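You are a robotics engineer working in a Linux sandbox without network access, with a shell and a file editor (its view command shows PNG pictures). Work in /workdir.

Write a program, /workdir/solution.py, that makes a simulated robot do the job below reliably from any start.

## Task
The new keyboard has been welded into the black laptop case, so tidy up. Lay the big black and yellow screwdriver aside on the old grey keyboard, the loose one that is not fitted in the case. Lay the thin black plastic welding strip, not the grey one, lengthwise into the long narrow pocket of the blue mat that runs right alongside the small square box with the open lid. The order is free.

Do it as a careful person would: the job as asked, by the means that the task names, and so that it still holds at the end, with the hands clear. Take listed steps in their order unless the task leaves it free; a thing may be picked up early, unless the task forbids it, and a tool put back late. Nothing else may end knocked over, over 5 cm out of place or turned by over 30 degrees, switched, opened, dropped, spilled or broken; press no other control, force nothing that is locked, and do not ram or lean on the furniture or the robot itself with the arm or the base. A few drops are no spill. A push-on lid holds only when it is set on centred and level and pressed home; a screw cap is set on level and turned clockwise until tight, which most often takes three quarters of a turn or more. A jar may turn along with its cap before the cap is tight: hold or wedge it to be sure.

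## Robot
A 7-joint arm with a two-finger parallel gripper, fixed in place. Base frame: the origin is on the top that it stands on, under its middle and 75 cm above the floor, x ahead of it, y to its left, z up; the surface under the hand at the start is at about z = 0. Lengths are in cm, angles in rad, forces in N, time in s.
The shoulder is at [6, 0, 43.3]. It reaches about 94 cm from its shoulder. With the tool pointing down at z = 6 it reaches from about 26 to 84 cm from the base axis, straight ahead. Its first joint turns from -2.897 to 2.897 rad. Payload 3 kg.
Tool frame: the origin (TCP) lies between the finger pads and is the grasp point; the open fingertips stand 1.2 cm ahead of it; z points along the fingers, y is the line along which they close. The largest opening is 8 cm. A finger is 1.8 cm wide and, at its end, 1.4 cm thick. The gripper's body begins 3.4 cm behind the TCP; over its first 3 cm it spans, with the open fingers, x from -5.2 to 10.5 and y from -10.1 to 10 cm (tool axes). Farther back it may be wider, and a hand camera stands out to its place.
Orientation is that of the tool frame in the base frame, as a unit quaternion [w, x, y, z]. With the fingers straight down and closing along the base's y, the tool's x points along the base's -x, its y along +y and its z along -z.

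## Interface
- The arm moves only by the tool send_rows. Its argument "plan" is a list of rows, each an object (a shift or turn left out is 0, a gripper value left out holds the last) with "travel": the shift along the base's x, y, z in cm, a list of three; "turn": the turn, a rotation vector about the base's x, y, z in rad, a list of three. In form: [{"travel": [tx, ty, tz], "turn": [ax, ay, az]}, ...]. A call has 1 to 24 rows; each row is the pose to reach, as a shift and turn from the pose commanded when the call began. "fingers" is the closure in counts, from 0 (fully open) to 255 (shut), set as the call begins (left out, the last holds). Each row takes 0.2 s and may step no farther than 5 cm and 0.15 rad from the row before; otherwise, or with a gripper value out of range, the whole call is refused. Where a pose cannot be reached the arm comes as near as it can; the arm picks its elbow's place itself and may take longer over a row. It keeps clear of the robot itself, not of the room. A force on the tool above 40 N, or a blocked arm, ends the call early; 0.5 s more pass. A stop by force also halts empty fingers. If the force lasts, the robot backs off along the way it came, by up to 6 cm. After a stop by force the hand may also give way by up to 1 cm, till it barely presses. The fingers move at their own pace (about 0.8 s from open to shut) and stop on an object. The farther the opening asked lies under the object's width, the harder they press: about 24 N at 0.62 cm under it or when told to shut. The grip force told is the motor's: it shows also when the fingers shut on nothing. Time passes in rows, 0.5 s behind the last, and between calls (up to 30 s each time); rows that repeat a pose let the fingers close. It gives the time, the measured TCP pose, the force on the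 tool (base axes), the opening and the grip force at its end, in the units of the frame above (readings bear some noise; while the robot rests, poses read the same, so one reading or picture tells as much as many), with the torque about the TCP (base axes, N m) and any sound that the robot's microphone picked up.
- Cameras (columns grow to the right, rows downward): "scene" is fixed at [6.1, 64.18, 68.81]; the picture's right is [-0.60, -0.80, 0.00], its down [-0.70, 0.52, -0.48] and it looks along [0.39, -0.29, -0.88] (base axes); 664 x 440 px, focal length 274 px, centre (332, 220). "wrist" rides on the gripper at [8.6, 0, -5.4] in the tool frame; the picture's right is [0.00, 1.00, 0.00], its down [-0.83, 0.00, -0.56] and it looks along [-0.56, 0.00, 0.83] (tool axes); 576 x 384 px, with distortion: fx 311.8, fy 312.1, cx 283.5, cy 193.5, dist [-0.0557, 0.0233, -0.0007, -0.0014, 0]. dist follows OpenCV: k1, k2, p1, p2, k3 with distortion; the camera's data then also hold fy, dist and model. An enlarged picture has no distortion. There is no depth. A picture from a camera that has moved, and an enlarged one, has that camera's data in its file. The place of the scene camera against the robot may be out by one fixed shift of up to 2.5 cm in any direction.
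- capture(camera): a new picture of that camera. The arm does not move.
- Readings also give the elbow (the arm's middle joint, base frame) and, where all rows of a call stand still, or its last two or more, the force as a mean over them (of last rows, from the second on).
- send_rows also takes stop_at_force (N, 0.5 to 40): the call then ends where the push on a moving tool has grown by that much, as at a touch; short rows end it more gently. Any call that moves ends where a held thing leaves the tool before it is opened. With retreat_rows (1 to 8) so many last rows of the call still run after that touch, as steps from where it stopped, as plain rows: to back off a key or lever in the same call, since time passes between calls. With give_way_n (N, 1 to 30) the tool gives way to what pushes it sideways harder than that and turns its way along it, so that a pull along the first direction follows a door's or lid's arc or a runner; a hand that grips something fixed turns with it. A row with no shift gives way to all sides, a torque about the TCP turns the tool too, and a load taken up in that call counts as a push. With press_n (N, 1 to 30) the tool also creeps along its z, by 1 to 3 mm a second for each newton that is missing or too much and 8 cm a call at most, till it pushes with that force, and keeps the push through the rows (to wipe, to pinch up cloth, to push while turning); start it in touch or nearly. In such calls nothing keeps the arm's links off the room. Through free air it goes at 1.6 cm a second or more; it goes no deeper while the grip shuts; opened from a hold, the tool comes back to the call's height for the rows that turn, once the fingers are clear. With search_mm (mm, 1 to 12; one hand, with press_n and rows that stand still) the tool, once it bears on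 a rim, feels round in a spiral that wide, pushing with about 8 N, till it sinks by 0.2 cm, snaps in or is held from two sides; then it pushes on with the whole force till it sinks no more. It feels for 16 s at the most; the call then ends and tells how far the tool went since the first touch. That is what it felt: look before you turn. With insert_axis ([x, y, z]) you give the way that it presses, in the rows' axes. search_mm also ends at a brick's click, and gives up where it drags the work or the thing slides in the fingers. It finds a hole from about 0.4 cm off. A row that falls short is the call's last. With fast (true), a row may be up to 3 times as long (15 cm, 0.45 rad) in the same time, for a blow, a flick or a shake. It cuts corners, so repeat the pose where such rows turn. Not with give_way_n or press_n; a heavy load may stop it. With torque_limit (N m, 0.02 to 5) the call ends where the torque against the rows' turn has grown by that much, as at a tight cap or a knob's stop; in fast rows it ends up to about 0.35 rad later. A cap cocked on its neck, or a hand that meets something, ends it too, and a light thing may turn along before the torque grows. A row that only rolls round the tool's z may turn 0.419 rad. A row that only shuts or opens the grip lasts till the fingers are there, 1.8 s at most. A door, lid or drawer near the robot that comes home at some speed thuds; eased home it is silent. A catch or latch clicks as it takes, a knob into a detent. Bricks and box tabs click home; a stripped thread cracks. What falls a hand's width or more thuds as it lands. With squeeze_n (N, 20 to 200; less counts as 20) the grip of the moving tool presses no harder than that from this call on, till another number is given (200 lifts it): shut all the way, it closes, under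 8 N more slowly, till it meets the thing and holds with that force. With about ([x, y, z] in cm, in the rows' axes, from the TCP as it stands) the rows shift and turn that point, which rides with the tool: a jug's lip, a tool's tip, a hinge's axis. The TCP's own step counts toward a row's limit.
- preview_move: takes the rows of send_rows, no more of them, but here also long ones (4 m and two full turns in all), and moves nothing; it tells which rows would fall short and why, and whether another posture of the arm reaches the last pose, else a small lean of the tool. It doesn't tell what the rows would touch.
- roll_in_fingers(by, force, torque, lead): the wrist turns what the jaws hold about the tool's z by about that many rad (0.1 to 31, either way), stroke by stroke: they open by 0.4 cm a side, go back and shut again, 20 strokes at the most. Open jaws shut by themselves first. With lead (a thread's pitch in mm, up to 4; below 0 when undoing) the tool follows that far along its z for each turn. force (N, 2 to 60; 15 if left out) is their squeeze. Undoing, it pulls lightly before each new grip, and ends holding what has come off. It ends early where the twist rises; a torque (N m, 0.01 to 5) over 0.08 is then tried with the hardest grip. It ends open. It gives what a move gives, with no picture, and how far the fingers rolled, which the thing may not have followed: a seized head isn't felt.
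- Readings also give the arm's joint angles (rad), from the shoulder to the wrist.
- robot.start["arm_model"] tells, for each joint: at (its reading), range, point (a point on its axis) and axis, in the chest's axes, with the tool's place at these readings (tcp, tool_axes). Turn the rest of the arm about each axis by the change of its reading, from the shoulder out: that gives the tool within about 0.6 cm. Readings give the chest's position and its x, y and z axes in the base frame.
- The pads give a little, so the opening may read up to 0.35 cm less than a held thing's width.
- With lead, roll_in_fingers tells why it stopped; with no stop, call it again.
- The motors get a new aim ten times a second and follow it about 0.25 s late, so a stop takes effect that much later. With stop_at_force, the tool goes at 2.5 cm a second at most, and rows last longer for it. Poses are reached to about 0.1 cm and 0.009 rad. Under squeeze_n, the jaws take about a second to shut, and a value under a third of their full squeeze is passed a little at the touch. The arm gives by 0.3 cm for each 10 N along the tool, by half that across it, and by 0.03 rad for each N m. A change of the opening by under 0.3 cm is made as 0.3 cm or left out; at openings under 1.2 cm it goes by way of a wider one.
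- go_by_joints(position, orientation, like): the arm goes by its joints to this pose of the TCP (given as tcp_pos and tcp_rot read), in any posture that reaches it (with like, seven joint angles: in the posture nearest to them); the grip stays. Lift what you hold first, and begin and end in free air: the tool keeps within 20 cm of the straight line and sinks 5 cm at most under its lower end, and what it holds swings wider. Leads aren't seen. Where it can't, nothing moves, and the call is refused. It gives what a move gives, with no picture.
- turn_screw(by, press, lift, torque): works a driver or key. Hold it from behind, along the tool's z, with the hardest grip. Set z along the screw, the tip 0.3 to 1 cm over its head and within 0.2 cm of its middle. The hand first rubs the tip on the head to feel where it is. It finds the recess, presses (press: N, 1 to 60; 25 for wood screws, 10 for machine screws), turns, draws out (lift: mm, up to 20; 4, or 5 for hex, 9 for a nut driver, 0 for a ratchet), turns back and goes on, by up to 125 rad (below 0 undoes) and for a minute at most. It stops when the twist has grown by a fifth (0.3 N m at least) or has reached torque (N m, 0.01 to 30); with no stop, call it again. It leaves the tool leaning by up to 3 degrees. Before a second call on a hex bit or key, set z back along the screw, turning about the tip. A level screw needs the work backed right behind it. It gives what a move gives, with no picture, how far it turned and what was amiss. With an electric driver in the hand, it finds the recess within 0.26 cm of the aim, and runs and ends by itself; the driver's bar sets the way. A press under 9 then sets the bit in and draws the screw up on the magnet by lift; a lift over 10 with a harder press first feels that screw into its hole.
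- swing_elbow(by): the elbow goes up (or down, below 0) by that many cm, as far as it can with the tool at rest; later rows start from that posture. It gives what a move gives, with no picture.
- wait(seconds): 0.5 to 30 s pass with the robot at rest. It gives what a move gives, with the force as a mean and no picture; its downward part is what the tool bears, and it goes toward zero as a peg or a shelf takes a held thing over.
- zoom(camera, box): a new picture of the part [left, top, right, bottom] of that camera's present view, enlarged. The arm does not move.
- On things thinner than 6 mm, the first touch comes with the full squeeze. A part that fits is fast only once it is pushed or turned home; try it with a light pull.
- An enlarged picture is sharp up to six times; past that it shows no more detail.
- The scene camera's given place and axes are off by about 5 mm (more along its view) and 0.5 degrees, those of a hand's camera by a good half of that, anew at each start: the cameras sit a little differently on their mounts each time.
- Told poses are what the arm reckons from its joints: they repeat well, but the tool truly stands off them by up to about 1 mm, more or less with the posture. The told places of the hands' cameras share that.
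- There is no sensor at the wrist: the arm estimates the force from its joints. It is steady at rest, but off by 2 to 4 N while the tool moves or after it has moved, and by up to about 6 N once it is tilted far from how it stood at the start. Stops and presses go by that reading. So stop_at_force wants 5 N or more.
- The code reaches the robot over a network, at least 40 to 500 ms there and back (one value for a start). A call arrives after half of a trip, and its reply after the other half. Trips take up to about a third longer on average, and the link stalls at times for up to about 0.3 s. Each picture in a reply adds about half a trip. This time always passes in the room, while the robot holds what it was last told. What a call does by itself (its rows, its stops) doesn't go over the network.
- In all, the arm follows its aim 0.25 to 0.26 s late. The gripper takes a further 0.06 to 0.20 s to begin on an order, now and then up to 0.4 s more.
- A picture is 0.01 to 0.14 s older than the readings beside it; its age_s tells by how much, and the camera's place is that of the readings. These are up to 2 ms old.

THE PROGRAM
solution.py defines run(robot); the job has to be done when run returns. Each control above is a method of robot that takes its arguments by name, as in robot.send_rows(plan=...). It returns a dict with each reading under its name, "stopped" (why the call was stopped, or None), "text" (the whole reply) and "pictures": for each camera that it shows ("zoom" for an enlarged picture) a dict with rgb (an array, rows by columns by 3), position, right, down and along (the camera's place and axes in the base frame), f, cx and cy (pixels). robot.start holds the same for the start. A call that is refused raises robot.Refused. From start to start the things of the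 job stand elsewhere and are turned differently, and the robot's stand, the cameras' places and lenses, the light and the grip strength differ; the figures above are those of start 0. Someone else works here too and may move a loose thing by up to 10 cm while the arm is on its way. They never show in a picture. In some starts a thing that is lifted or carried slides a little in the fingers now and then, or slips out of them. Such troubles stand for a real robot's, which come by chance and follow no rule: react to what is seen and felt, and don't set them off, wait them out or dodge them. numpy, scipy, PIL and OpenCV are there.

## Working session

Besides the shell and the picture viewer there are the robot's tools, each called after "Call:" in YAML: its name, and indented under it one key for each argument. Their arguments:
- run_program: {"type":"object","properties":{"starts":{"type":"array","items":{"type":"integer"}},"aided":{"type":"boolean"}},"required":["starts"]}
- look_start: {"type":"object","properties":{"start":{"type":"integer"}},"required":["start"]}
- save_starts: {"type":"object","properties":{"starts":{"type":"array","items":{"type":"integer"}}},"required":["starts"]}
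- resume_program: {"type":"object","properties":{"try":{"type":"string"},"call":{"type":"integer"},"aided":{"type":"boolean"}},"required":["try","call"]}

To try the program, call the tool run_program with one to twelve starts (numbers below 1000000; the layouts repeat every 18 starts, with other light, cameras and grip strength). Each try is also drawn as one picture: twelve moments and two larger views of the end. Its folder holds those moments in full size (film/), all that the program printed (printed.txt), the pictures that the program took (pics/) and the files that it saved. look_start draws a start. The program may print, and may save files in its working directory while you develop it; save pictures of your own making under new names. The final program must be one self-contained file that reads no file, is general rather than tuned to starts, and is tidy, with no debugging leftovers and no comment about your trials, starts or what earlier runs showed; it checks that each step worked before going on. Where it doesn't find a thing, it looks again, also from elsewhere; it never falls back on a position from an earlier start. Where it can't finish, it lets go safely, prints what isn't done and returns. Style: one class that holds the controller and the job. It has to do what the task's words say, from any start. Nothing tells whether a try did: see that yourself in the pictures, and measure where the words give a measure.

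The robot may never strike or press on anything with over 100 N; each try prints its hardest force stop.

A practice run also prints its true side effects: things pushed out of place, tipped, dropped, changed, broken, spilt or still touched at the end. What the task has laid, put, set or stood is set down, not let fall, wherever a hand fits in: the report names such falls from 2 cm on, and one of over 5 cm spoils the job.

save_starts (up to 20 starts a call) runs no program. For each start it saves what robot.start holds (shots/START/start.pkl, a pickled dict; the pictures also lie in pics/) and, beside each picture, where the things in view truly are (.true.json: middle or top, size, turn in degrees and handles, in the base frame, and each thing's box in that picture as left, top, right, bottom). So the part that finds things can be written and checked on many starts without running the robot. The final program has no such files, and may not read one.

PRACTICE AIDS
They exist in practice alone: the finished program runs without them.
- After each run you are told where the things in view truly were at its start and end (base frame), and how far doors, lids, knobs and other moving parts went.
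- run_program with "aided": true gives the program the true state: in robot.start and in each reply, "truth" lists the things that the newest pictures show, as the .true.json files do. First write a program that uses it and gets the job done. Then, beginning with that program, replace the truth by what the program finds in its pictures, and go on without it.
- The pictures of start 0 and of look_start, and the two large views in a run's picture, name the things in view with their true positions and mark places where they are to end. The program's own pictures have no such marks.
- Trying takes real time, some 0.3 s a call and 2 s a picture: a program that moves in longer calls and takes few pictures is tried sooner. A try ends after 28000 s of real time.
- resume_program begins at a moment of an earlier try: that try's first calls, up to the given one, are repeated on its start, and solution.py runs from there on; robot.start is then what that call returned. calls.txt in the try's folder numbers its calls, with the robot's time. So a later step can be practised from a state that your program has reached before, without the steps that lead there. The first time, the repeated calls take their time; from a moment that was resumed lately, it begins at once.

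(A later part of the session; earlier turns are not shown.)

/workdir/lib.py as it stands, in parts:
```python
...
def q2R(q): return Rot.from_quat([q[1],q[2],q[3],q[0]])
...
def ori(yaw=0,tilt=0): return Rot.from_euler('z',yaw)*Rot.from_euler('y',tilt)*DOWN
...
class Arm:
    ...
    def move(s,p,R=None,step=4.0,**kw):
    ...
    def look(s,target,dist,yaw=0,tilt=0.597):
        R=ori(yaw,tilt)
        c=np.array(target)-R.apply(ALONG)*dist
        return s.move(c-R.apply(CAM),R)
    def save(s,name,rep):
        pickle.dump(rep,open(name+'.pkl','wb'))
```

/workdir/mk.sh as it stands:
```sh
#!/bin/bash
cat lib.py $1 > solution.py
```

```bash
cd /workdir; cat >> lib.py <<'E'
def cnt(w): return int(round(255*(1-w/8.0)))
def truth(rep,name):
    for t in rep.get('truth',[]):
        if t['name']==name: return t
def cap(a,name,cam='wrist',box=None):
    r=a.r.capture(camera=cam) if box is None else a.r.zoom(camera=cam,box=box)
    a.save(name,r)
    for n in ('black plastic strip','big flat screwdriver'):
        t=truth(r,n)
        if t: print('   ',name,n,t['centre'],t['yaw'],t['tilt'],t['foot_top_z'])
    return r
E
cat > e4.py <<'E'
def run(robot):
    a=Arm(robot)
    print(type(robot.start['truth']))
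    S=np.array([37.8,8.2]); R=ori(math.radians(74))
    a.move([*S,10],R,fingers=cnt(2.5))
    a.move([*S,2.6],R); a.move([*S,2.6],R); cap(a,'hover')
    a.move([*S,1.0],R,step=0.2,stop_at_force=5); print(a.last['text'])
    r=robot.wait(seconds=0.5); print(r['text'])
    cap(a,'touch')
    a.move(a.p,fingers=255,squeeze_n=20); print(a.last['text'])
    a.move(a.p); cap(a,'grip')
    a.move(a.p+[0,0,0.6]); cap(a,'lift')
    P=np.array([36.7,2.3]); R=ori(math.radians(90))
    a.move([*P,a.p[2]],R,step=1); cap(a,'over')
    a.move([*P,1.0],R,step=0.2,stop_at_force=5); print(a.last['text']); cap(a,'down')
    a.move(a.p,fingers=cnt(2.4)); a.move(a.p); cap(a,'open')
    a.move(a.p+[0,0,10]); cap(a,'up')
    D=np.array([53.7,9.0]); ax=np.array([math.cos(math.radians(65)),math.sin(math.radians(65))])
    G=D+ax*4.5; R=ori(math.radians(65))
    a.move([*G,12],R,fingers=cnt(6)); cap(a,'sd_hover')
    a.move([*G,2.6],R,step=1,stop_at_force=8); cap(a,'sd_down')
    a.move(a.p,fingers=255,squeeze_n=200); a.move(a.p); print(a.last['text']); cap(a,'sd_grip')
    a.move(a.p+[0,0,8],step=1); cap(a,'sd_lift'); print(robot.wait(seconds=0.5)['text'])
    K=np.array([27.9,47.7]); ax=np.array([math.cos(math.radians(6)),math.sin(math.radians(6))]); R=ori(math.radians(6))
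    G=K+ax*4.5
    a.move([*G,a.p[2]],R,step=2); cap(a,'sd_over')
    a.move([*G,1.5],R,step=0.5,stop_at_force=5); cap(a,'sd_set'); print(robot.wait(seconds=0.5)['text'])
    a.move(a.p,fingers=cnt(4)); a.move(a.p); cap(a,'sd_open')
    a.move(a.p,fingers=cnt(6)); a.move(a.p); cap(a,'sd_open2')
    a.move(a.p+[0,0,15],step=1); cap(a,'sd_up')
    robot.wait(seconds=5); cap(a,'sd_end')
E
./mk.sh e4.py
```

```text
(no output)
```

Call:
run_program:
  starts: [0]
  aided: true

```text
start 0: the program ran to its end; ended at 64 s after 46 calls; force stops 0; side effects: none; picture: runs/006_start0/film.png
truly, at the start (base frame, cm): big flat screwdriver middle [53.7, 9.0, 2.0], turned -115.0 degrees; old laptop keyboard middle [27.9, 47.7, 0.3], turned 6.0 degrees; black plastic strip middle [37.8, 8.2, 0.7], turned 74.0 degrees; long mat pocket top [36.7, 2.3, 0.2], turned 90.0 degrees; keyboard flat lead end middle [48.0, 23.6, 3.3], turned to -0.0 degrees (shut -25.0, open 150.0); keyboard flat lead middle [53.3, 25.4, 2.8], turned to -0.1 degrees (shut -25.0, open 150.0); pliers middle [55.1, 37.3, 0.8], turned 2.0 degrees; tweezers arm middle [33.0, 19.6, 1.1], turned to -0.0 degrees (shut 0.0, open 3.0); steel pry tool middle [39.6, 14.4, 0.4], turned 88.0 degrees; small screwdriver middle [28.9, 24.5, 1.7], turned -96.0 degrees; steel tweezers middle [33.0, 20.1, 0.6], turned 86.0 degrees; new laptop keyboard middle [49.8, 10.7, 0.6], turned 90.0 degrees; laptop top case middle [52.9, 11.0, 0.6], turned 90.0 degrees; silicone repair mat middle [44.3, 11.7, 0.4], turned 90.0 degrees; grey plastic strip middle [31.8, 9.2, 0.6], turned 83.0 degrees; magnifying glass middle [20.0, 22.0, 0.9], turned 95.0 degrees
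truly, at the end (base frame, cm): big flat screwdriver middle [27.9, 47.3, 1.7], turned -175.0 degrees; old laptop keyboard middle [27.9, 47.7, 0.3], turned 6.0 degrees; sponge middle [30.0, 61.0, 1.6]; tip thermometer middle [44.0, 63.0, 1.6], turned 90.0 degrees; insulating tape middle [20.0, 63.0, 1.0], turned 90.0 degrees; small screwdriver middle [28.9, 24.5, 1.7], turned -96.0 degrees; thermometer switch middle [48.8, 65.3, 3.1], turned to -12.0 degrees (shut -12.0, open 12.0); pliers middle [55.1, 37.3, 0.8], turned 2.0 degrees; magnifying glass middle [20.0, 22.0, 0.9], turned 95.0 degrees; keyboard flat lead end middle [48.0, 23.6, 3.2], turned to -0.2 degrees (shut -25.0, open 150.0); tweezers arm middle [33.0, 19.6, 1.1], turned to -0.0 degrees (shut 0.0, open 3.0); steel tweezers middle [33.0, 20.1, 0.6], turned 86.0 degrees; keyboard flat lead middle [53.2, 25.4, 2.7], turned to -0.8 degrees (shut -25.0, open 150.0); torch middle [18.0, 75.0, 2.2], turned 90.0 degrees; memory module middle [32.2, 80.0, 0.6], turned 90.0 degrees; memory module middle [37.0, 80.0, 0.6], turned 87.0 degrees
truly, parts that move: keyboard flat lead end turns from -25 (shut) to 150 (open) degrees: -0 at the start, -0.2 to -0 on the way, -0.2 at the end; keyboard flat lead turns from -25 (shut) to 150 (open) degrees: -0.1 at the start, -0.8 to -0.1 on the way, -0.8 at the end; tweezers arm turns from 0 (shut) to 3 (open) degrees: -0 at the start, -0 to -0 on the way, -0 at the end; second parts box lid turns from 0 (shut) to 186 (open) degrees: -0 at the start, -0 to -0 on the way, -0 at the end; third parts box lid turns from 0 (shut) to 186 (open) degrees: 185.6 at the start, 185.6 to 185.8 on the way, 185.8 at the end; first parts box lid turns from 0 (shut) to 186 (open) degrees: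 -0 at the start, -0 to -0 on the way, -0 at the end; thermometer switch turns from -12 (shut) to 12 (open) degrees: -12 at the start, -12 to -12 on the way, -12 at the end
rce: 24.1
joint angles: [0.099, 0.564, 0.126, 2.292, -0.22, 0.3, -0.719]
elbow: [29.61, 3.4, 65.71]
chest position: [-0.01, 0.01, 43.3]
chest axes: [[1.0, 0.0, 0.0], [0.0, 1.0, 0.0], [0.0, 0.0, 1.0]]
t 41.5 p [32.39, 48.16, 10.64] cmd [32.38 48.17 10.6 ] q [-0.001, -0.054, 0.999, 0.002] F [-0.8, 0.7, -1.4] w 2.92 g 23.7 stop None []
    sd_over black plastic strip [37.6, 8.2, 0.7] 75.0 0 [0.6, 0.8]
    sd_over big flat screwdriver [27.8, 47.6, 10.0] -174.0 18 [7.1, 12.9]
t 46.5 p [32.42, 48.2, 2.44] cmd [32.42 48.2   2.44] q [-0.001, -0.054, 0.999, 0.002] F [-0.5, 0.0, 0.5] w 2.92 g 23.5 stop stopped in row 19: the force on the tool changed by as much as was asked; the commanded pose now lies on the row's line, as far along as the tool got []
    sd_set black plastic strip [37.6, 8.2, 0.7] 75.0 0 [0.6, 0.8]
    sd_set big flat screwdriver [27.8, 47.7, 1.8] -174.0 18 [-1.1, 4.7]
time_s: 48.1
tcp_pos: [32.43, 48.2, 2.44]
tcp_rot: [-0.001, -0.054, 0.999, 0.002]
contact_force: [-0.2, 0.2, 0.4]
mean force: [-0.23, 0.29, 0.37]
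torque: [0.11, 0.12, 0.11]
width: 2.92
gripper_force: 24.0
joint angles: [1.133, 0.836, -0.044, 2.065, 0.154, 0.241, 0.846]
elbow: [18.63, 26.1, 58.39]
chest position: [-0.01, 0.01, 43.3]
chest axes: [[1.0, 0.0, 0.0], [0.0, 1.0, 0.0], [0.0, 0.0, 1.0]]
t 49.3 p [32.43, 48.19, 2.43] cmd [32.42 48.2   2.44] q [-0.001, -0.054, 0.999, 0.002] F [0.0, 0.0, -0.3] w 3.94 g 0.3 stop None []
t 50.3 p [32.43, 48.2, 2.44] cmd [32.42 48.2   2.44] q [-0.001, -0.054, 0.999, 0.002] F [0.0, 0.1, -0.3] w 3.94 g 0.2 stop None []
    sd_open black plastic strip [37.6, 8.2, 0.7] 75.0 0 [0.6, 0.8]
    sd_open big flat screwdriver [27.9, 47.4, 1.7] -175.0 5 [-0.8, 4.3]
t 51.8 p [32.43, 48.2, 2.43] cmd [32.42 48.2   2.44] q [-0.001, -0.054, 0.999, 0.002] F [0.0, 0.2, -0.3] w 5.95 g 0.1 stop None []
t 52.8 p [32.43, 48.2, 2.43] cmd [32.42 48.2   2.44] q [-0.001, -0.054, 0.999, 0.002] F [-0.1, 0.3, -0.3] w 5.95 g 0.1 stop None []
    sd_open2 black plastic strip [37.6, 8.2, 0.7] 75.0 0 [0.6, 0.8]
    sd_open2 big flat screwdriver [27.9, 47.3, 1.7] -175.0 4 [-0.7, 4.2]
t 57.1 p [32.41, 48.15, 17.37] cmd [32.42 48.2  17.44] q [-0.001, -0.054, 0.999, 0.002] F [0.9, 0.1, -0.4] w 5.95 g 0.1 stop None []
    sd_up black plastic strip [37.6, 8.2, 0.7] 75.0 0 [0.6, 0.8]
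    sd_up big flat screwdriver [27.9, 47.3, 1.7] -175.0 4 [-0.7, 4.2]
    sd_end black plastic strip [37.6, 8.2, 0.7] 75.0 0 [0.6, 0.8]
    sd_end big flat screwdriver [27.9, 47.3, 1.7] -175.0 4 [-0.7, 4.2]
```

```bash
cd /workdir; grep -E "^t |^    |mean|sound" runs/006_start0/printed.txt | cut -c1-170 | head -50; cat > pk.py <<'E'
import sys,pickle
from PIL import Image
out,cols,scale,d=sys.argv[1],int(sys.argv[2]),float(sys.argv[3]),sys.argv[4]
ims=[]
for n in sys.argv[5:]:
    p=pickle.load(open(f'{d}/{n}.pkl','rb'))['pictures']
    ims.append(Image.fromarray(list(p.values())[-1]['rgb']))
ims=[im.resize((int(im.width*scale),int(im.height*scale)),Image.LANCZOS) for im in ims]
w=max(i.width for i in ims);h=max(i.height for i in ims)
M=Image.new('RGB',(cols*w,h*((len(ims)+cols-1)//cols)))
for i,im in enumerate(ims): M.paste(im,((i%cols)*w,(i//cols)*h))
M.save(out)
E
python3 pk.py pics/a.png 3 1 runs/006_start0 hover touch grip lift sd_hover sd_lift sd_over sd_set sd_end
```

```text
t 2.8 p [37.73, 8.16, 10.01] cmd [37.8  8.2 10. ] q [0.0, -0.601, 0.799, 0.003] F [-1.0, 1.5, 1.2] w 2.55 g 0.1 stop None []
t 3.9 p [37.73, 8.16, 2.62] cmd [37.8  8.2  2.6] q [-0.001, -0.602, 0.799, 0.003] F [-0.2, -1.0, 1.6] w 2.55 g 0.1 stop None []
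t 4.9 p [37.73, 8.17, 2.64] cmd [37.8  8.2  2.6] q [0.0, -0.602, 0.799, 0.003] F [-0.2, -0.4, 1.7] w 2.55 g 0.0 stop None []
    hover black plastic strip [37.8, 8.2, 0.7] 74.0 0 [0.6, 0.8]
    hover big flat screwdriver [53.7, 9.0, 2.0] -115.0 17 [-0.9, 4.9]
t 7.1 p [37.89, 8.18, 2.02] cmd [37.89  8.18  2.02] q [0.0, -0.602, 0.799, 0.003] F [-0.9, 0.7, 1.5] w 2.55 g 0.0 stop stopped in row 5: the force on the tool changed by 
mean force: [-0.68, 0.93, 1.24]
    touch black plastic strip [37.8, 8.2, 0.7] 74.0 0 [0.6, 0.8]
    touch big flat screwdriver [53.7, 9.0, 2.0] -115.0 17 [-0.9, 4.9]
t 10.3 p [37.84, 8.21, 2.06] cmd [37.89  8.18  2.02] q [0.0, -0.602, 0.799, 0.003] F [-1.1, 0.8, 2.5] w 0.07 g 0.4 stop None []
mean force: [-1.03, 0.51, 1.77]
t 11.2 p [37.84, 8.2, 2.06] cmd [37.89  8.18  2.02] q [0.0, -0.602, 0.799, 0.003] F [-0.9, 0.9, 2.3] w 0.07 g 0.1 stop None []
    grip black plastic strip [37.6, 8.2, 0.7] 75.0 0 [0.6, 0.8]
    grip big flat screwdriver [53.7, 9.0, 2.0] -115.0 17 [-0.9, 4.9]
t 12.6 p [37.77, 8.16, 2.57] cmd [37.89  8.18  2.62] q [0.0, -0.602, 0.799, 0.002] F [-0.5, 1.0, 0.1] w 0.07 g 0.1 stop None []
    lift black plastic strip [37.6, 8.2, 0.7] 75.0 0 [0.6, 0.8]
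    lift big flat screwdriver [53.7, 9.0, 2.0] -115.0 17 [-0.9, 4.9]
t 15.0 p [36.55, 2.3, 2.61] cmd [36.7   2.3   2.62] q [-0.002, 0.708, -0.706, 0.002] F [0.7, 0.9, 1.1] w 0.07 g 0.1 stop None []
    over black plastic strip [37.6, 8.2, 0.7] 75.0 0 [0.6, 0.8]
    over big flat screwdriver [53.7, 9.0, 2.0] -115.0 17 [-0.9, 4.9]
t 17.2 p [36.57, 2.28, 2.02] cmd [36.57  2.28  2.02] q [0.002, -0.707, 0.707, -0.002] F [0.1, -0.3, 0.7] w 0.07 g 0.0 stop stopped in row 5: the force on the tool changed
    down black plastic strip [37.6, 8.2, 0.7] 75.0 0 [0.6, 0.8]
    down big flat screwdriver [53.7, 9.0, 2.0] -115.0 17 [-0.9, 4.9]
t 18.9 p [36.57, 2.28, 2.03] cmd [36.57  2.28  2.02] q [0.002, -0.707, 0.707, -0.002] F [-0.2, 0.1, 0.4] w 2.38 g 0.0 stop None []
t 19.9 p [36.57, 2.28, 2.03] cmd [36.57  2.28  2.02] q [0.002, -0.707, 0.707, -0.002] F [-0.3, 0.0, 0.5] w 2.38 g 0.1 stop None []
    open black plastic strip [37.6, 8.2, 0.7] 75.0 0 [0.6, 0.8]
    open big flat screwdriver [53.7, 9.0, 2.0] -115.0 17 [-0.9, 4.9]
t 21.7 p [36.62, 2.29, 12.0] cmd [36.57  2.28 12.02] q [0.003, -0.707, 0.707, -0.003] F [-0.6, 0.7, -0.1] w 2.38 g 0.0 stop None []
    up black plastic strip [37.6, 8.2, 0.7] 75.0 0 [0.6, 0.8]
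    up big flat screwdriver [53.7, 9.0, 2.0] -115.0 17 [-0.9, 4.9]
t 24.2 p [55.7, 13.15, 12.06] cmd [55.6  13.08 12.  ] q [-0.002, -0.536, 0.844, 0.002] F [-2.0, 0.1, -0.3] w 5.98 g 0.0 stop None []
    sd_hover black plastic strip [37.6, 8.2, 0.7] 75.0 0 [0.6, 0.8]
    sd_hover big flat screwdriver [53.7, 9.0, 2.0] -115.0 17 [-0.9, 4.9]
t 29.1 p [55.66, 13.11, 2.63] cmd [55.6  13.08  2.6 ] q [-0.001, -0.537, 0.843, 0.002] F [-0.1, -0.3, 0.9] w 5.98 g 0.0 stop None []
    sd_down black plastic strip [37.6, 8.2, 0.7] 75.0 0 [0.6, 0.8]
    sd_down big flat screwdriver [53.7, 9.0, 2.0] -115.0 17 [-0.9, 4.9]
t 30.9 p [55.67, 13.09, 2.64] cmd [55.6  13.08  2.6 ] q [0.0, -0.537, 0.843, 0.001] F [0.2, -0.4, 0.8] w 2.92 g 24.3 stop None []
t 31.9 p [55.66, 13.09, 2.64] cmd [55.6  13.08  2.6 ] q [-0.001, -0.537, 0.843, 0.001] F [0.2, -0.2, 1.0] w 2.92 g 24.1 stop None []
mean force: [0.23, -0.3, 0.84]
    sd_grip black plastic strip [37.6, 8.2, 0.7] 75.0 0 [0.6, 0.8]
    sd_grip big flat screwdriver [53.7, 9.0, 2.0] -115.0 18 [-0.9, 4.9]
t 34.6 p [55.62, 13.08, 10.6] cmd [55.6  13.08 10.6 ] q [-0.001, -0.537, 0.843, 0.001] F [-1.5, 0.1, -1.6] w 2.92 g 23.9 stop None []
    sd_lift black plastic strip [37.6, 8.2, 0.7] 75.0 0 [0.6, 0.8]
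    sd_lift big flat screwdriver [53.6, 9.0, 10.0] -115.0 18 [7.0, 12.9]
mean force: [-1.63, 0.14, -1.6]
t 41.5 p [32.39, 48.16, 10.64] cmd [32.38 48.17 10.6 ] q [-0.001, -0.054, 0.999, 0.002] F [-0.8, 0.7, -1.4] w 2.92 g 23.7 stop None []
    sd_over black plastic strip [37.6, 8.2, 0.7] 75.0 0 [0.6, 0.8]
    sd_over big flat screwdriver [27.8, 47.6, 10.0] -174.0 18 [7.1, 12.9]
t 46.5 p [32.42, 48.2, 2.44] cmd [32.42 48.2   2.44] q [-0.001, -0.054, 0.999, 0.002] F [-0.5, 0.0, 0.5] w 2.92 g 23.5 stop stopped in row 19: the force on the tool chang
    sd_set black plastic strip [37.6, 8.2, 0.7] 75.0 0 [0.6, 0.8]
```

View /workdir/pics/a.png

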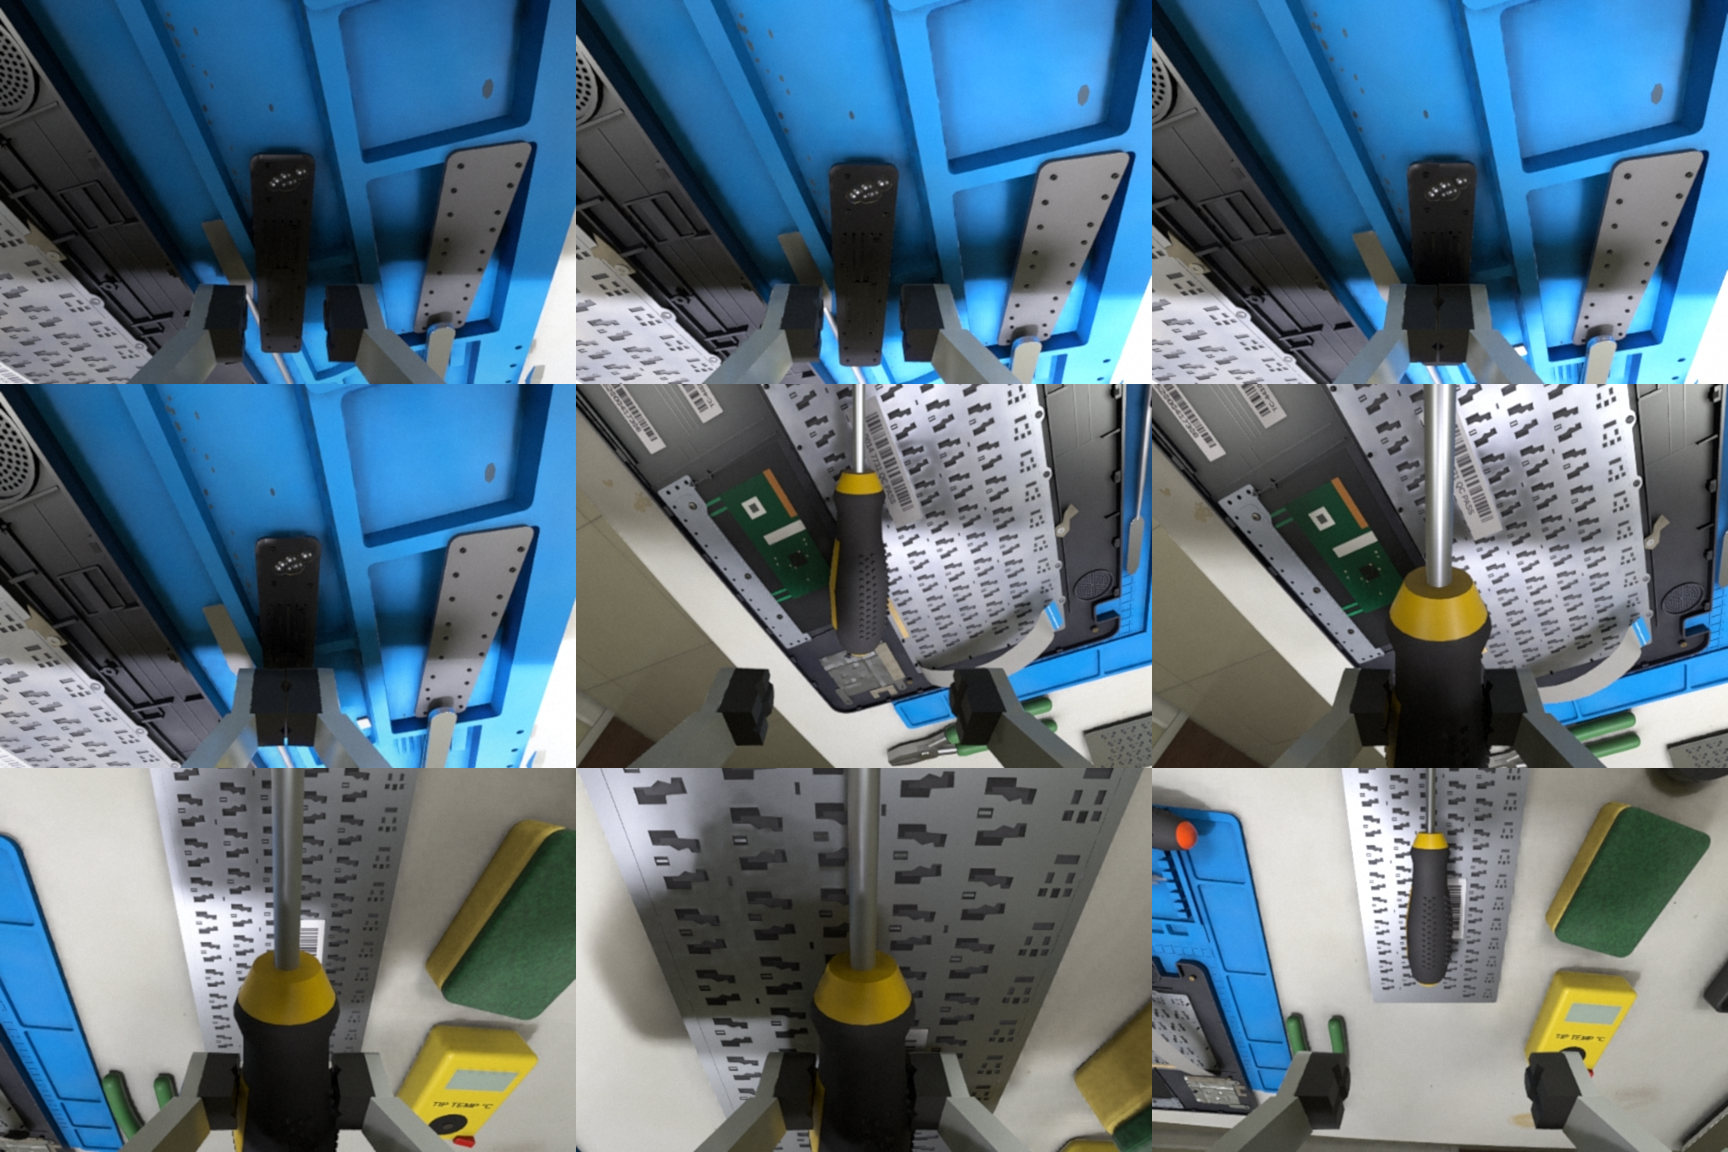

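```bash
cd /workdir; cat > vis.py <<'E'
import numpy as np, cv2, pickle
from scipy.spatial.transform import Rotation as Rot
from scipy.optimize import least_squares
def load(f):
    r=pickle.load(open(f,'rb')); c=dict(list(r['pictures'].values())[-1]); 
    q=r['tcp_rot'] if 'tcp_rot' in r else None
    if q is not None: c['tR']=Rot.from_quat([q[1],q[2],q[3],q[0]]); c['tp']=np.array(r['tcp_pos'])
    return c
def axes(c):
    M=np.array([c['right'],c['down'],c['along']]); u,_,v=np.linalg.svd(M); return u@v
def fix(c,x):
    c=dict(c); M=axes(c); c['position']=c['position']+x[:3]@M
    M=Rot.from_rotvec(x[3:]).as_matrix().T@M; c['right'],c['down'],c['along']=M; return c
def proj(c,P):
    d=(np.asarray(P,float)-c['position'])@axes(c).T
    x,y=d[...,0]/d[...,2],d[...,1]/d[...,2]
    if 'dist' in c:
        k1,k2,p1,p2,k3=c['dist']; r=x*x+y*y; g=1+k1*r+k2*r*r
        x,y=x*g+2*p1*x*y+p2*(r+2*x*x),y*g+p1*(r+2*y*y)+2*p2*x*y
    return np.stack([c['cx']+c['f']*x,c['cy']+c.get('fy',c['f'])*y],-1)
def norm(c,uv):
    K=np.array([[c['f'],0,c['cx']],[0,c.get('fy',c['f']),c['cy']],[0,0,1]])
    n=cv2.undistortPoints(np.asarray(uv,float).reshape(-1,1,2),K,np.array(c.get('dist',np.zeros(5)),float)).reshape(-1,2)
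    return np.c_[n,np.ones(len(n))]
def back(c,uv,z):
    d=norm(c,uv)@axes(c); return c['position']+d*((z-c['position'][2])/d[:,2])[:,None]
def ortho(c,x0,x1,y0,y1,z,res):
    X,Y=np.meshgrid(np.arange(x0,x1,res),np.arange(y0,y1,res),indexing='ij')
    uv=proj(c,np.stack([X,Y,X*0+z],-1)).astype(np.float32)
    return cv2.remap(c['rgb'],uv[...,0],uv[...,1],cv2.INTER_CUBIC)
E
cat > cal.py <<'E'
from vis import *
cs=[load(f'runs/003_start0/{n}.pkl') for n in 'over close obl sd'.split()]+[load(f'runs/006_start0/{n}.pkl') for n in 'hover sd_hover up'.split()]
def calib(cs):
    sift=cv2.SIFT_create(contrastThreshold=0.02)
    F=[]
    res=0.05
    for c in cs:
        o=ortho(c,20,68,-15,36,0.7,res); k,d=sift.detectAndCompute(cv2.cvtColor(o,cv2.COLOR_RGB2GRAY),None)
        P=np.array([[20+p.pt[1]*res,-15+p.pt[0]*res,0.7] for p in k]); F.append((P,d))
    M=[]
    for i in range(len(cs)):
        for j in range(i):
            (P,d),(Q,e)=F[i],F[j]
            mask=(np.linalg.norm(P[:,None]-Q[None],axis=2)<0.9).astype(np.uint8)
            m=[a[0] for a in cv2.BFMatcher().knnMatch(d,e,2,mask=mask) if len(a)==2 and a[0].distance<0.6*a[1].distance and a[0].distance<250]
            if len(m)>5:
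                M.append((i,j,norm(cs[i],proj(cs[i],P[[a.queryIdx for a in m]])),norm(cs[j],proj(cs[j],Q[[a.trainIdx for a in m]])))); print(i,j,len(m))
    def f(x):
        cc=[fix(c,x) for c in cs]; o=[]
        for i,j,a,b in M:
            n=np.cross(a@axes(cc[i]),b@axes(cc[j])); n/=np.linalg.norm(n,axis=1)[:,None]
            o.append(n@(cc[i]['position']-cc[j]['position'])/np.sqrt(len(a))*5)
        return np.concatenate(o+[x[:3]*0.02,x[3:]*0.5])
    r=least_squares(f,np.zeros(6),loss='soft_l1',f_scale=0.02); print(r.x,np.median(abs(r.fun)),np.median(abs(f(np.zeros(6)))))
    return r.x
x=calib(cs); np.save('cal0.npy',x)
c=fix(load('runs/003_start0/close.pkl'),x)
def grid(o,x0,y0,res):
    o=o.copy()
    for i in range(0,o.shape[0],int(round(1/res))): cv2.line(o,(0,i),(12,i),(255,255,0)); cv2.putText(o,str(round(x0+i*res)),(14,i+4),0,0.4,(255,255,0))
    for i in range(0,o.shape[1],int(round(1/res))): cv2.line(o,(i,0),(i,12),(255,255,0)); cv2.putText(o,str(round(y0+i*res)),(i-4,24),0,0.4,(255,255,0))
    return o
cv2.imwrite('pics/a.png',grid(ortho(c,21,43,-13,24,0.7,0.02),21,-13,0.02)[...,::-1])
E
python3 cal.py
```

```text
1 0 46
2 0 101
2 1 80
3 0 227
3 1 176
3 2 236
4 0 8
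4 1 64
4 2 65
4 3 61
5 0 91
5 1 48
5 2 71
5 3 508
5 4 40
6 0 100
6 1 188
6 2 300
6 3 310
6 4 113
6 5 112
[-0.02877913  0.08595977  0.08445956  0.00648693  0.0009006  -0.00412512] 0.006271665435563608 0.024682512252341332
```

View /workdir/pics/a.png

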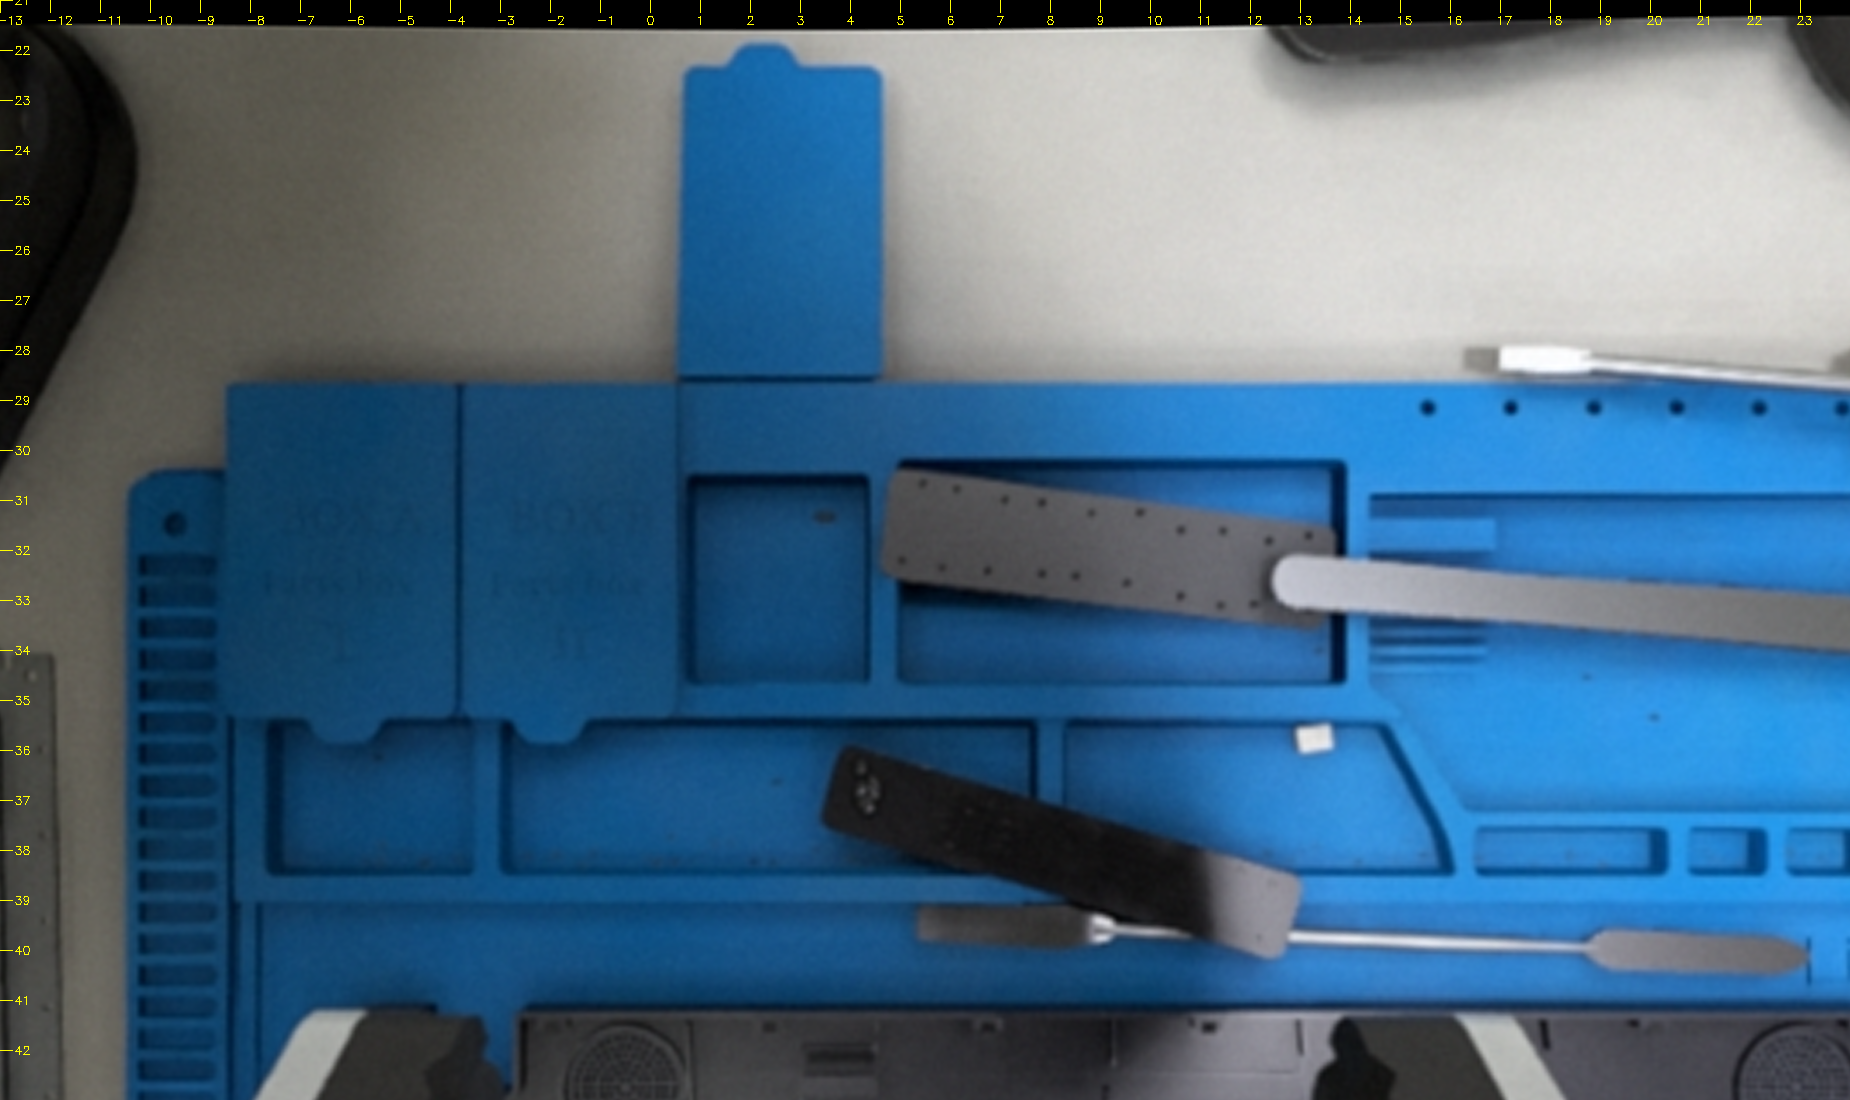

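```bash
cd /workdir; cat >> lib.py <<'E'
def settle(a,p,R,n=3):
    p=np.array(p,float)
    for i in range(n):
        e=p-np.array(a.last['tcp_pos']); er=R*q2R(a.last['tcp_rot']).inv()
        if np.linalg.norm(e)<0.03: break
        a.move(a.p+e,er*a.R)
E
cat > e5.py <<'E'
def run(robot):
    a=Arm(robot)
    ax=np.array([math.cos(math.radians(74)),math.sin(math.radians(74))])
    S=np.array([38.05,8.2])+0.5*ax; R=ori(math.radians(74))
    a.move([*S,10],R,fingers=cnt(2.25))
    a.move([*S,2.4],R); settle(a,[*S,2.4],R); cap(a,'hover')
    a.move(a.p-[0,0,1.2],step=0.1,stop_at_force=5)
    r=robot.wait(seconds=0.5); print(r['mean force'])
    cap(a,'touch')
    a.move(a.p-[0,0,0.1]); a.move(a.p)
    a.move(a.p,fingers=255,squeeze_n=20)
    a.move(a.p); cap(a,'grip')
    a.move(a.p+[0,0,0.9],step=0.3); cap(a,'lift')
    P=np.array([37.1,2.35+0.5]); R=ori(math.radians(90))
    a.move([*P,a.p[2]],R,step=1); settle(a,[*P,a.p[2]],R); cap(a,'over')
    a.move(a.p-[0,0,1.2],step=0.1,stop_at_force=5); cap(a,'down')
    a.move(a.p,fingers=cnt(2.4)); a.move(a.p); cap(a,'open')
    a.move(a.p+[0,0,10]); cap(a,'up')
    a.look([36,4,0],20); cap(a,'end')
E
./mk.sh e5.py
```

```text
(no output)
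```

Call:
run_program:
  starts: [0]
  aided: true

```text
start 0: the program ran to its end; ended at 34 s after 30 calls; force stops 0; side effects: none; picture: runs/007_start0/film.png
truly, at the start (base frame, cm): big flat screwdriver middle [53.7, 9.0, 2.0], turned -115.0 degrees; old laptop keyboard middle [27.9, 47.7, 0.3], turned 6.0 degrees; black plastic strip middle [37.8, 8.2, 0.7], turned 74.0 degrees; long mat pocket top [36.7, 2.3, 0.2], turned 90.0 degrees; keyboard flat lead end middle [48.0, 23.6, 3.3], turned to -0.0 degrees (shut -25.0, open 150.0); keyboard flat lead middle [53.3, 25.4, 2.8], turned to -0.1 degrees (shut -25.0, open 150.0); pliers middle [55.1, 37.3, 0.8], turned 2.0 degrees; tweezers arm middle [33.0, 19.6, 1.1], turned to -0.0 degrees (shut 0.0, open 3.0); steel pry tool middle [39.6, 14.4, 0.4], turned 88.0 degrees; small screwdriver middle [28.9, 24.5, 1.7], turned -96.0 degrees; steel tweezers middle [33.0, 20.1, 0.6], turned 86.0 degrees; new laptop keyboard middle [49.8, 10.7, 0.6], turned 90.0 degrees; laptop top case middle [52.9, 11.0, 0.6], turned 90.0 degrees; silicone repair mat middle [44.3, 11.7, 0.4], turned 90.0 degrees; grey plastic strip middle [31.8, 9.2, 0.6], turned 83.0 degrees; magnifying glass middle [20.0, 22.0, 0.9], turned 95.0 degrees
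truly, at the end (base frame, cm): big flat screwdriver middle [53.7, 9.0, 2.0], turned -115.0 degrees; old laptop keyboard middle [27.9, 47.7, 0.3], turned 6.0 degrees; black plastic strip middle [37.0, 2.3, 0.3], turned 90.0 degrees; long mat pocket top [36.7, 2.3, 0.2], turned 90.0 degrees; silicone repair mat middle [44.3, 11.7, 0.4], turned 90.0 degrees; second parts box lid middle [32.0, -1.6, 0.9], turned to -0.0 degrees (shut 0.0, open 186.0); grey plastic strip middle [31.8, 9.2, 0.6], turned 83.0 degrees; plastic chip middle [35.5, 13.4, 0.3], turned 98.0 degrees; steel pry tool middle [39.6, 14.4, 0.4], turned 88.0 degrees; new laptop keyboard middle [49.8, 10.7, 0.6], turned 90.0 degrees; first parts box lid middle [32.0, -6.1, 0.9], turned to -0.0 degrees (shut 0.0, open 186.0); third parts box lid middle [24.9, 2.5, 0.5], turned to 185.8 degrees (shut 0.0, open 186.0); laptop top case middle [52.9, 11.0, 0.6], turned 90.0 degrees; tweezers arm middle [32.9, 19.6, 1.1], turned to -0.0 degrees (shut 0.0, open 3.0); steel tweezers middle [33.0, 20.1, 0.6], turned 86.0 degrees; steel bracket middle [41.5, -14.2, 0.1], turned 90.0 degrees
truly, parts that move: keyboard flat lead end turns from -25 (shut) to 150 (open) degrees: -0 at the start, -0.1 to -0 on the way, -0.1 at the end; keyboard flat lead turns from -25 (shut) to 150 (open) degrees: -0.1 at the start, -0.1 to -0.1 on the way, -0.1 at the end; tweezers arm turns from 0 (shut) to 3 (open) degrees: -0 at the start, -0 to -0 on the way, -0 at the end; second parts box lid turns from 0 (shut) to 186 (open) degrees: -0 at the start, -0 to -0 on the way, -0 at the end; third parts box lid turns from 0 (shut) to 186 (open) degrees: 185.6 at the start, 185.6 to 185.8 on the way, 185.8 at the end; first parts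 box lid turns from 0 (shut) to 186 (open) degrees: -0 at the start, -0 to -0 on the way, -0 at the end
.22, 8.68, 1.82] cmd [38.18  8.66  1.72] q [0.0, -0.602, 0.799, 0.0] F [-1.2, -0.3, 4.4] w 1.67 g 17.2 stop None []
    grip black plastic strip [38.0, 8.1, 0.9] 74.0 4 [0.7, 1.1]
    grip big flat screwdriver [53.7, 9.0, 2.0] -115.0 17 [-0.9, 4.9]
t 17.4 p [38.23, 8.69, 2.57] cmd [38.18  8.66  2.62] q [-0.001, -0.602, 0.799, 0.001] F [-0.6, 1.1, 0.4] w 1.67 g 17.0 stop None []
    lift black plastic strip [38.0, 8.1, 1.6] 74.0 4 [1.4, 1.8]
    lift big flat screwdriver [53.7, 9.0, 2.0] -115.0 17 [-0.9, 4.9]
t 19.7 p [37.08, 2.79, 2.63] cmd [37.1   2.85  2.62] q [0.002, -0.707, 0.707, 0.0] F [-1.0, 0.4, 0.2] w 1.67 g 17.7 stop None []
t 20.7 p [37.16, 2.93, 2.64] cmd [37.12  2.91  2.61] q [0.002, -0.706, 0.708, -0.001] F [-0.7, 0.0, 0.3] w 1.67 g 16.7 stop None []
t 21.7 p [37.11, 2.85, 2.53] cmd [37.06  2.83  2.59] q [-0.003, -0.707, 0.708, -0.001] F [0.4, 0.5, 0.2] w 1.67 g 17.1 stop None []
t 22.6 p [37.1, 2.91, 2.64] cmd [37.05  2.83  2.68] q [0.0, 0.71, -0.705, -0.003] F [-0.9, 0.4, -0.2] w 1.67 g 17.4 stop None []
    over black plastic strip [37.1, 2.3, 1.7] 90.0 4 [1.5, 1.9]
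    over big flat screwdriver [53.7, 9.0, 2.0] -115.0 17 [-0.9, 4.9]
t 25.8 p [37.1, 2.84, 2.02] cmd [37.1   2.84  2.02] q [0.001, 0.709, -0.705, -0.002] F [-0.3, 0.3, -0.4] w 1.67 g 17.3 stop stopped in row 10: the force on the tool changed by as much as was asked; the commanded pose now lies on the row's line, as far along as the tool got []
    down black plastic strip [37.0, 2.3, 1.1] 90.0 4 [0.8, 1.3]
    down big flat screwdriver [53.7, 9.0, 2.0] -115.0 17 [-0.9, 4.9]
t 27.3 p [37.1, 2.84, 2.02] cmd [37.1   2.84  2.02] q [0.001, 0.709, -0.705, -0.002] F [-0.5, 0.6, -0.5] w 2.45 g 0.0 stop None []
t 28.3 p [37.1, 2.84, 2.02] cmd [37.1   2.84  2.02] q [0.001, 0.709, -0.705, -0.002] F [-0.4, 0.7, -0.6] w 2.45 g 0.0 stop None []
    open black plastic strip [37.0, 2.3, 0.3] 90.0 0 [0.2, 0.4]
    open big flat screwdriver [53.7, 9.0, 2.0] -115.0 17 [-0.9, 4.9]
t 30.0 p [37.11, 2.88, 12.01] cmd [37.1   2.84 12.02] q [0.0, 0.709, -0.705, -0.001] F [-0.2, -0.7, -0.7] w 2.45 g 0.0 stop None []
    up black plastic strip [37.0, 2.3, 0.3] 90.0 0 [0.2, 0.4]
    up big flat screwdriver [53.7, 9.0, 2.0] -115.0 17 [-0.9, 4.9]
t 33.8 p [40.01, 4.05, 10.67] cmd [40.07  4.   10.7 ] q [-0.294, -0.002, 0.956, -0.001] F [-0.7, -0.1, 0.8] w 2.45 g 0.1 stop None []
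    end black plastic strip [37.0, 2.3, 0.3] 90.0 0 [0.2, 0.4]
    end big flat screwdriver [53.7, 9.0, 2.0] -115.0 17 [-0.9, 4.9]
```

```bash
cd /workdir; grep -v "big flat" runs/007_start0/printed.txt | cut -c1-150 | head -17; python3 pk.py pics/a.png 3 1 runs/007_start0 hover touch grip over open end
```

```text
t 2.7 p [38.2, 8.64, 10.02] cmd [38.19  8.68 10.  ] q [0.001, -0.604, 0.797, 0.002] F [-1.2, 1.3, 0.6] w 2.24 g 0.1 stop None []
t 3.8 p [38.15, 8.58, 2.4] cmd [38.19  8.68  2.4 ] q [-0.001, -0.602, 0.799, 0.001] F [-0.6, 0.0, 0.9] w 2.24 g 0.0 stop None []
t 4.8 p [38.26, 8.73, 2.41] cmd [38.23  8.78  2.4 ] q [0.0, -0.602, 0.799, 0.002] F [-1.2, -1.8, 0.9] w 2.24 g 0.0 stop None []
t 5.8 p [38.15, 8.7, 2.43] cmd [38.15  8.73  2.39] q [0.001, -0.602, 0.799, -0.003] F [0.4, -0.6, 0.3] w 2.24 g 0.1 stop None []
t 6.8 p [38.2, 8.7, 2.41] cmd [38.19  8.71  2.36] q [0.0, -0.603, 0.798, 0.001] F [-1.2, 0.2, 1.0] w 2.24 g 0.1 stop None []
    hover black plastic strip [37.8, 8.2, 0.7] 74.0 0 [0.6, 0.8]
t 9.5 p [38.18, 8.66, 1.82] cmd [38.18  8.66  1.82] q [-0.001, -0.602, 0.799, 0.001] F [-0.5, 0.7, 1.1] w 2.24 g 0.2 stop stopped in row 8: the force 
[-0.38, 0.67, 0.87]
    touch black plastic strip [37.8, 8.2, 0.7] 74.0 0 [0.6, 0.8]
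t 12.1 p [38.19, 8.66, 1.82] cmd [38.18  8.66  1.72] q [-0.001, -0.602, 0.799, 0.001] F [-0.6, 0.7, 3.8] w 2.28 g 0.1 stop None []
t 13.1 p [38.19, 8.66, 1.82] cmd [38.18  8.66  1.72] q [-0.001, -0.602, 0.799, 0.001] F [-0.7, 0.4, 3.7] w 2.28 g 0.0 stop None []
t 14.4 p [38.22, 8.68, 1.82] cmd [38.18  8.66  1.72] q [0.0, -0.602, 0.799, 0.0] F [-1.2, -0.2, 4.3] w 1.67 g 17.4 stop None []
t 15.4 p [38.22, 8.68, 1.82] cmd [38.18  8.66  1.72] q [0.0, -0.602, 0.799, 0.0] F [-1.2, -0.3, 4.4] w 1.67 g 17.2 stop None []
    grip black plastic strip [38.0, 8.1, 0.9] 74.0 4 [0.7, 1.1]
t 17.4 p [38.23, 8.69, 2.57] cmd [38.18  8.66  2.62] q [-0.001, -0.602, 0.799, 0.001] F [-0.6, 1.1, 0.4] w 1.67 g 17.0 stop None []
    lift black plastic strip [38.0, 8.1, 1.6] 74.0 4 [1.4, 1.8]
t 19.7 p [37.08, 2.79, 2.63] cmd [37.1   2.85  2.62] q [0.002, -0.707, 0.707, 0.0] F [-1.0, 0.4, 0.2] w 1.67 g 17.7 stop None []
```

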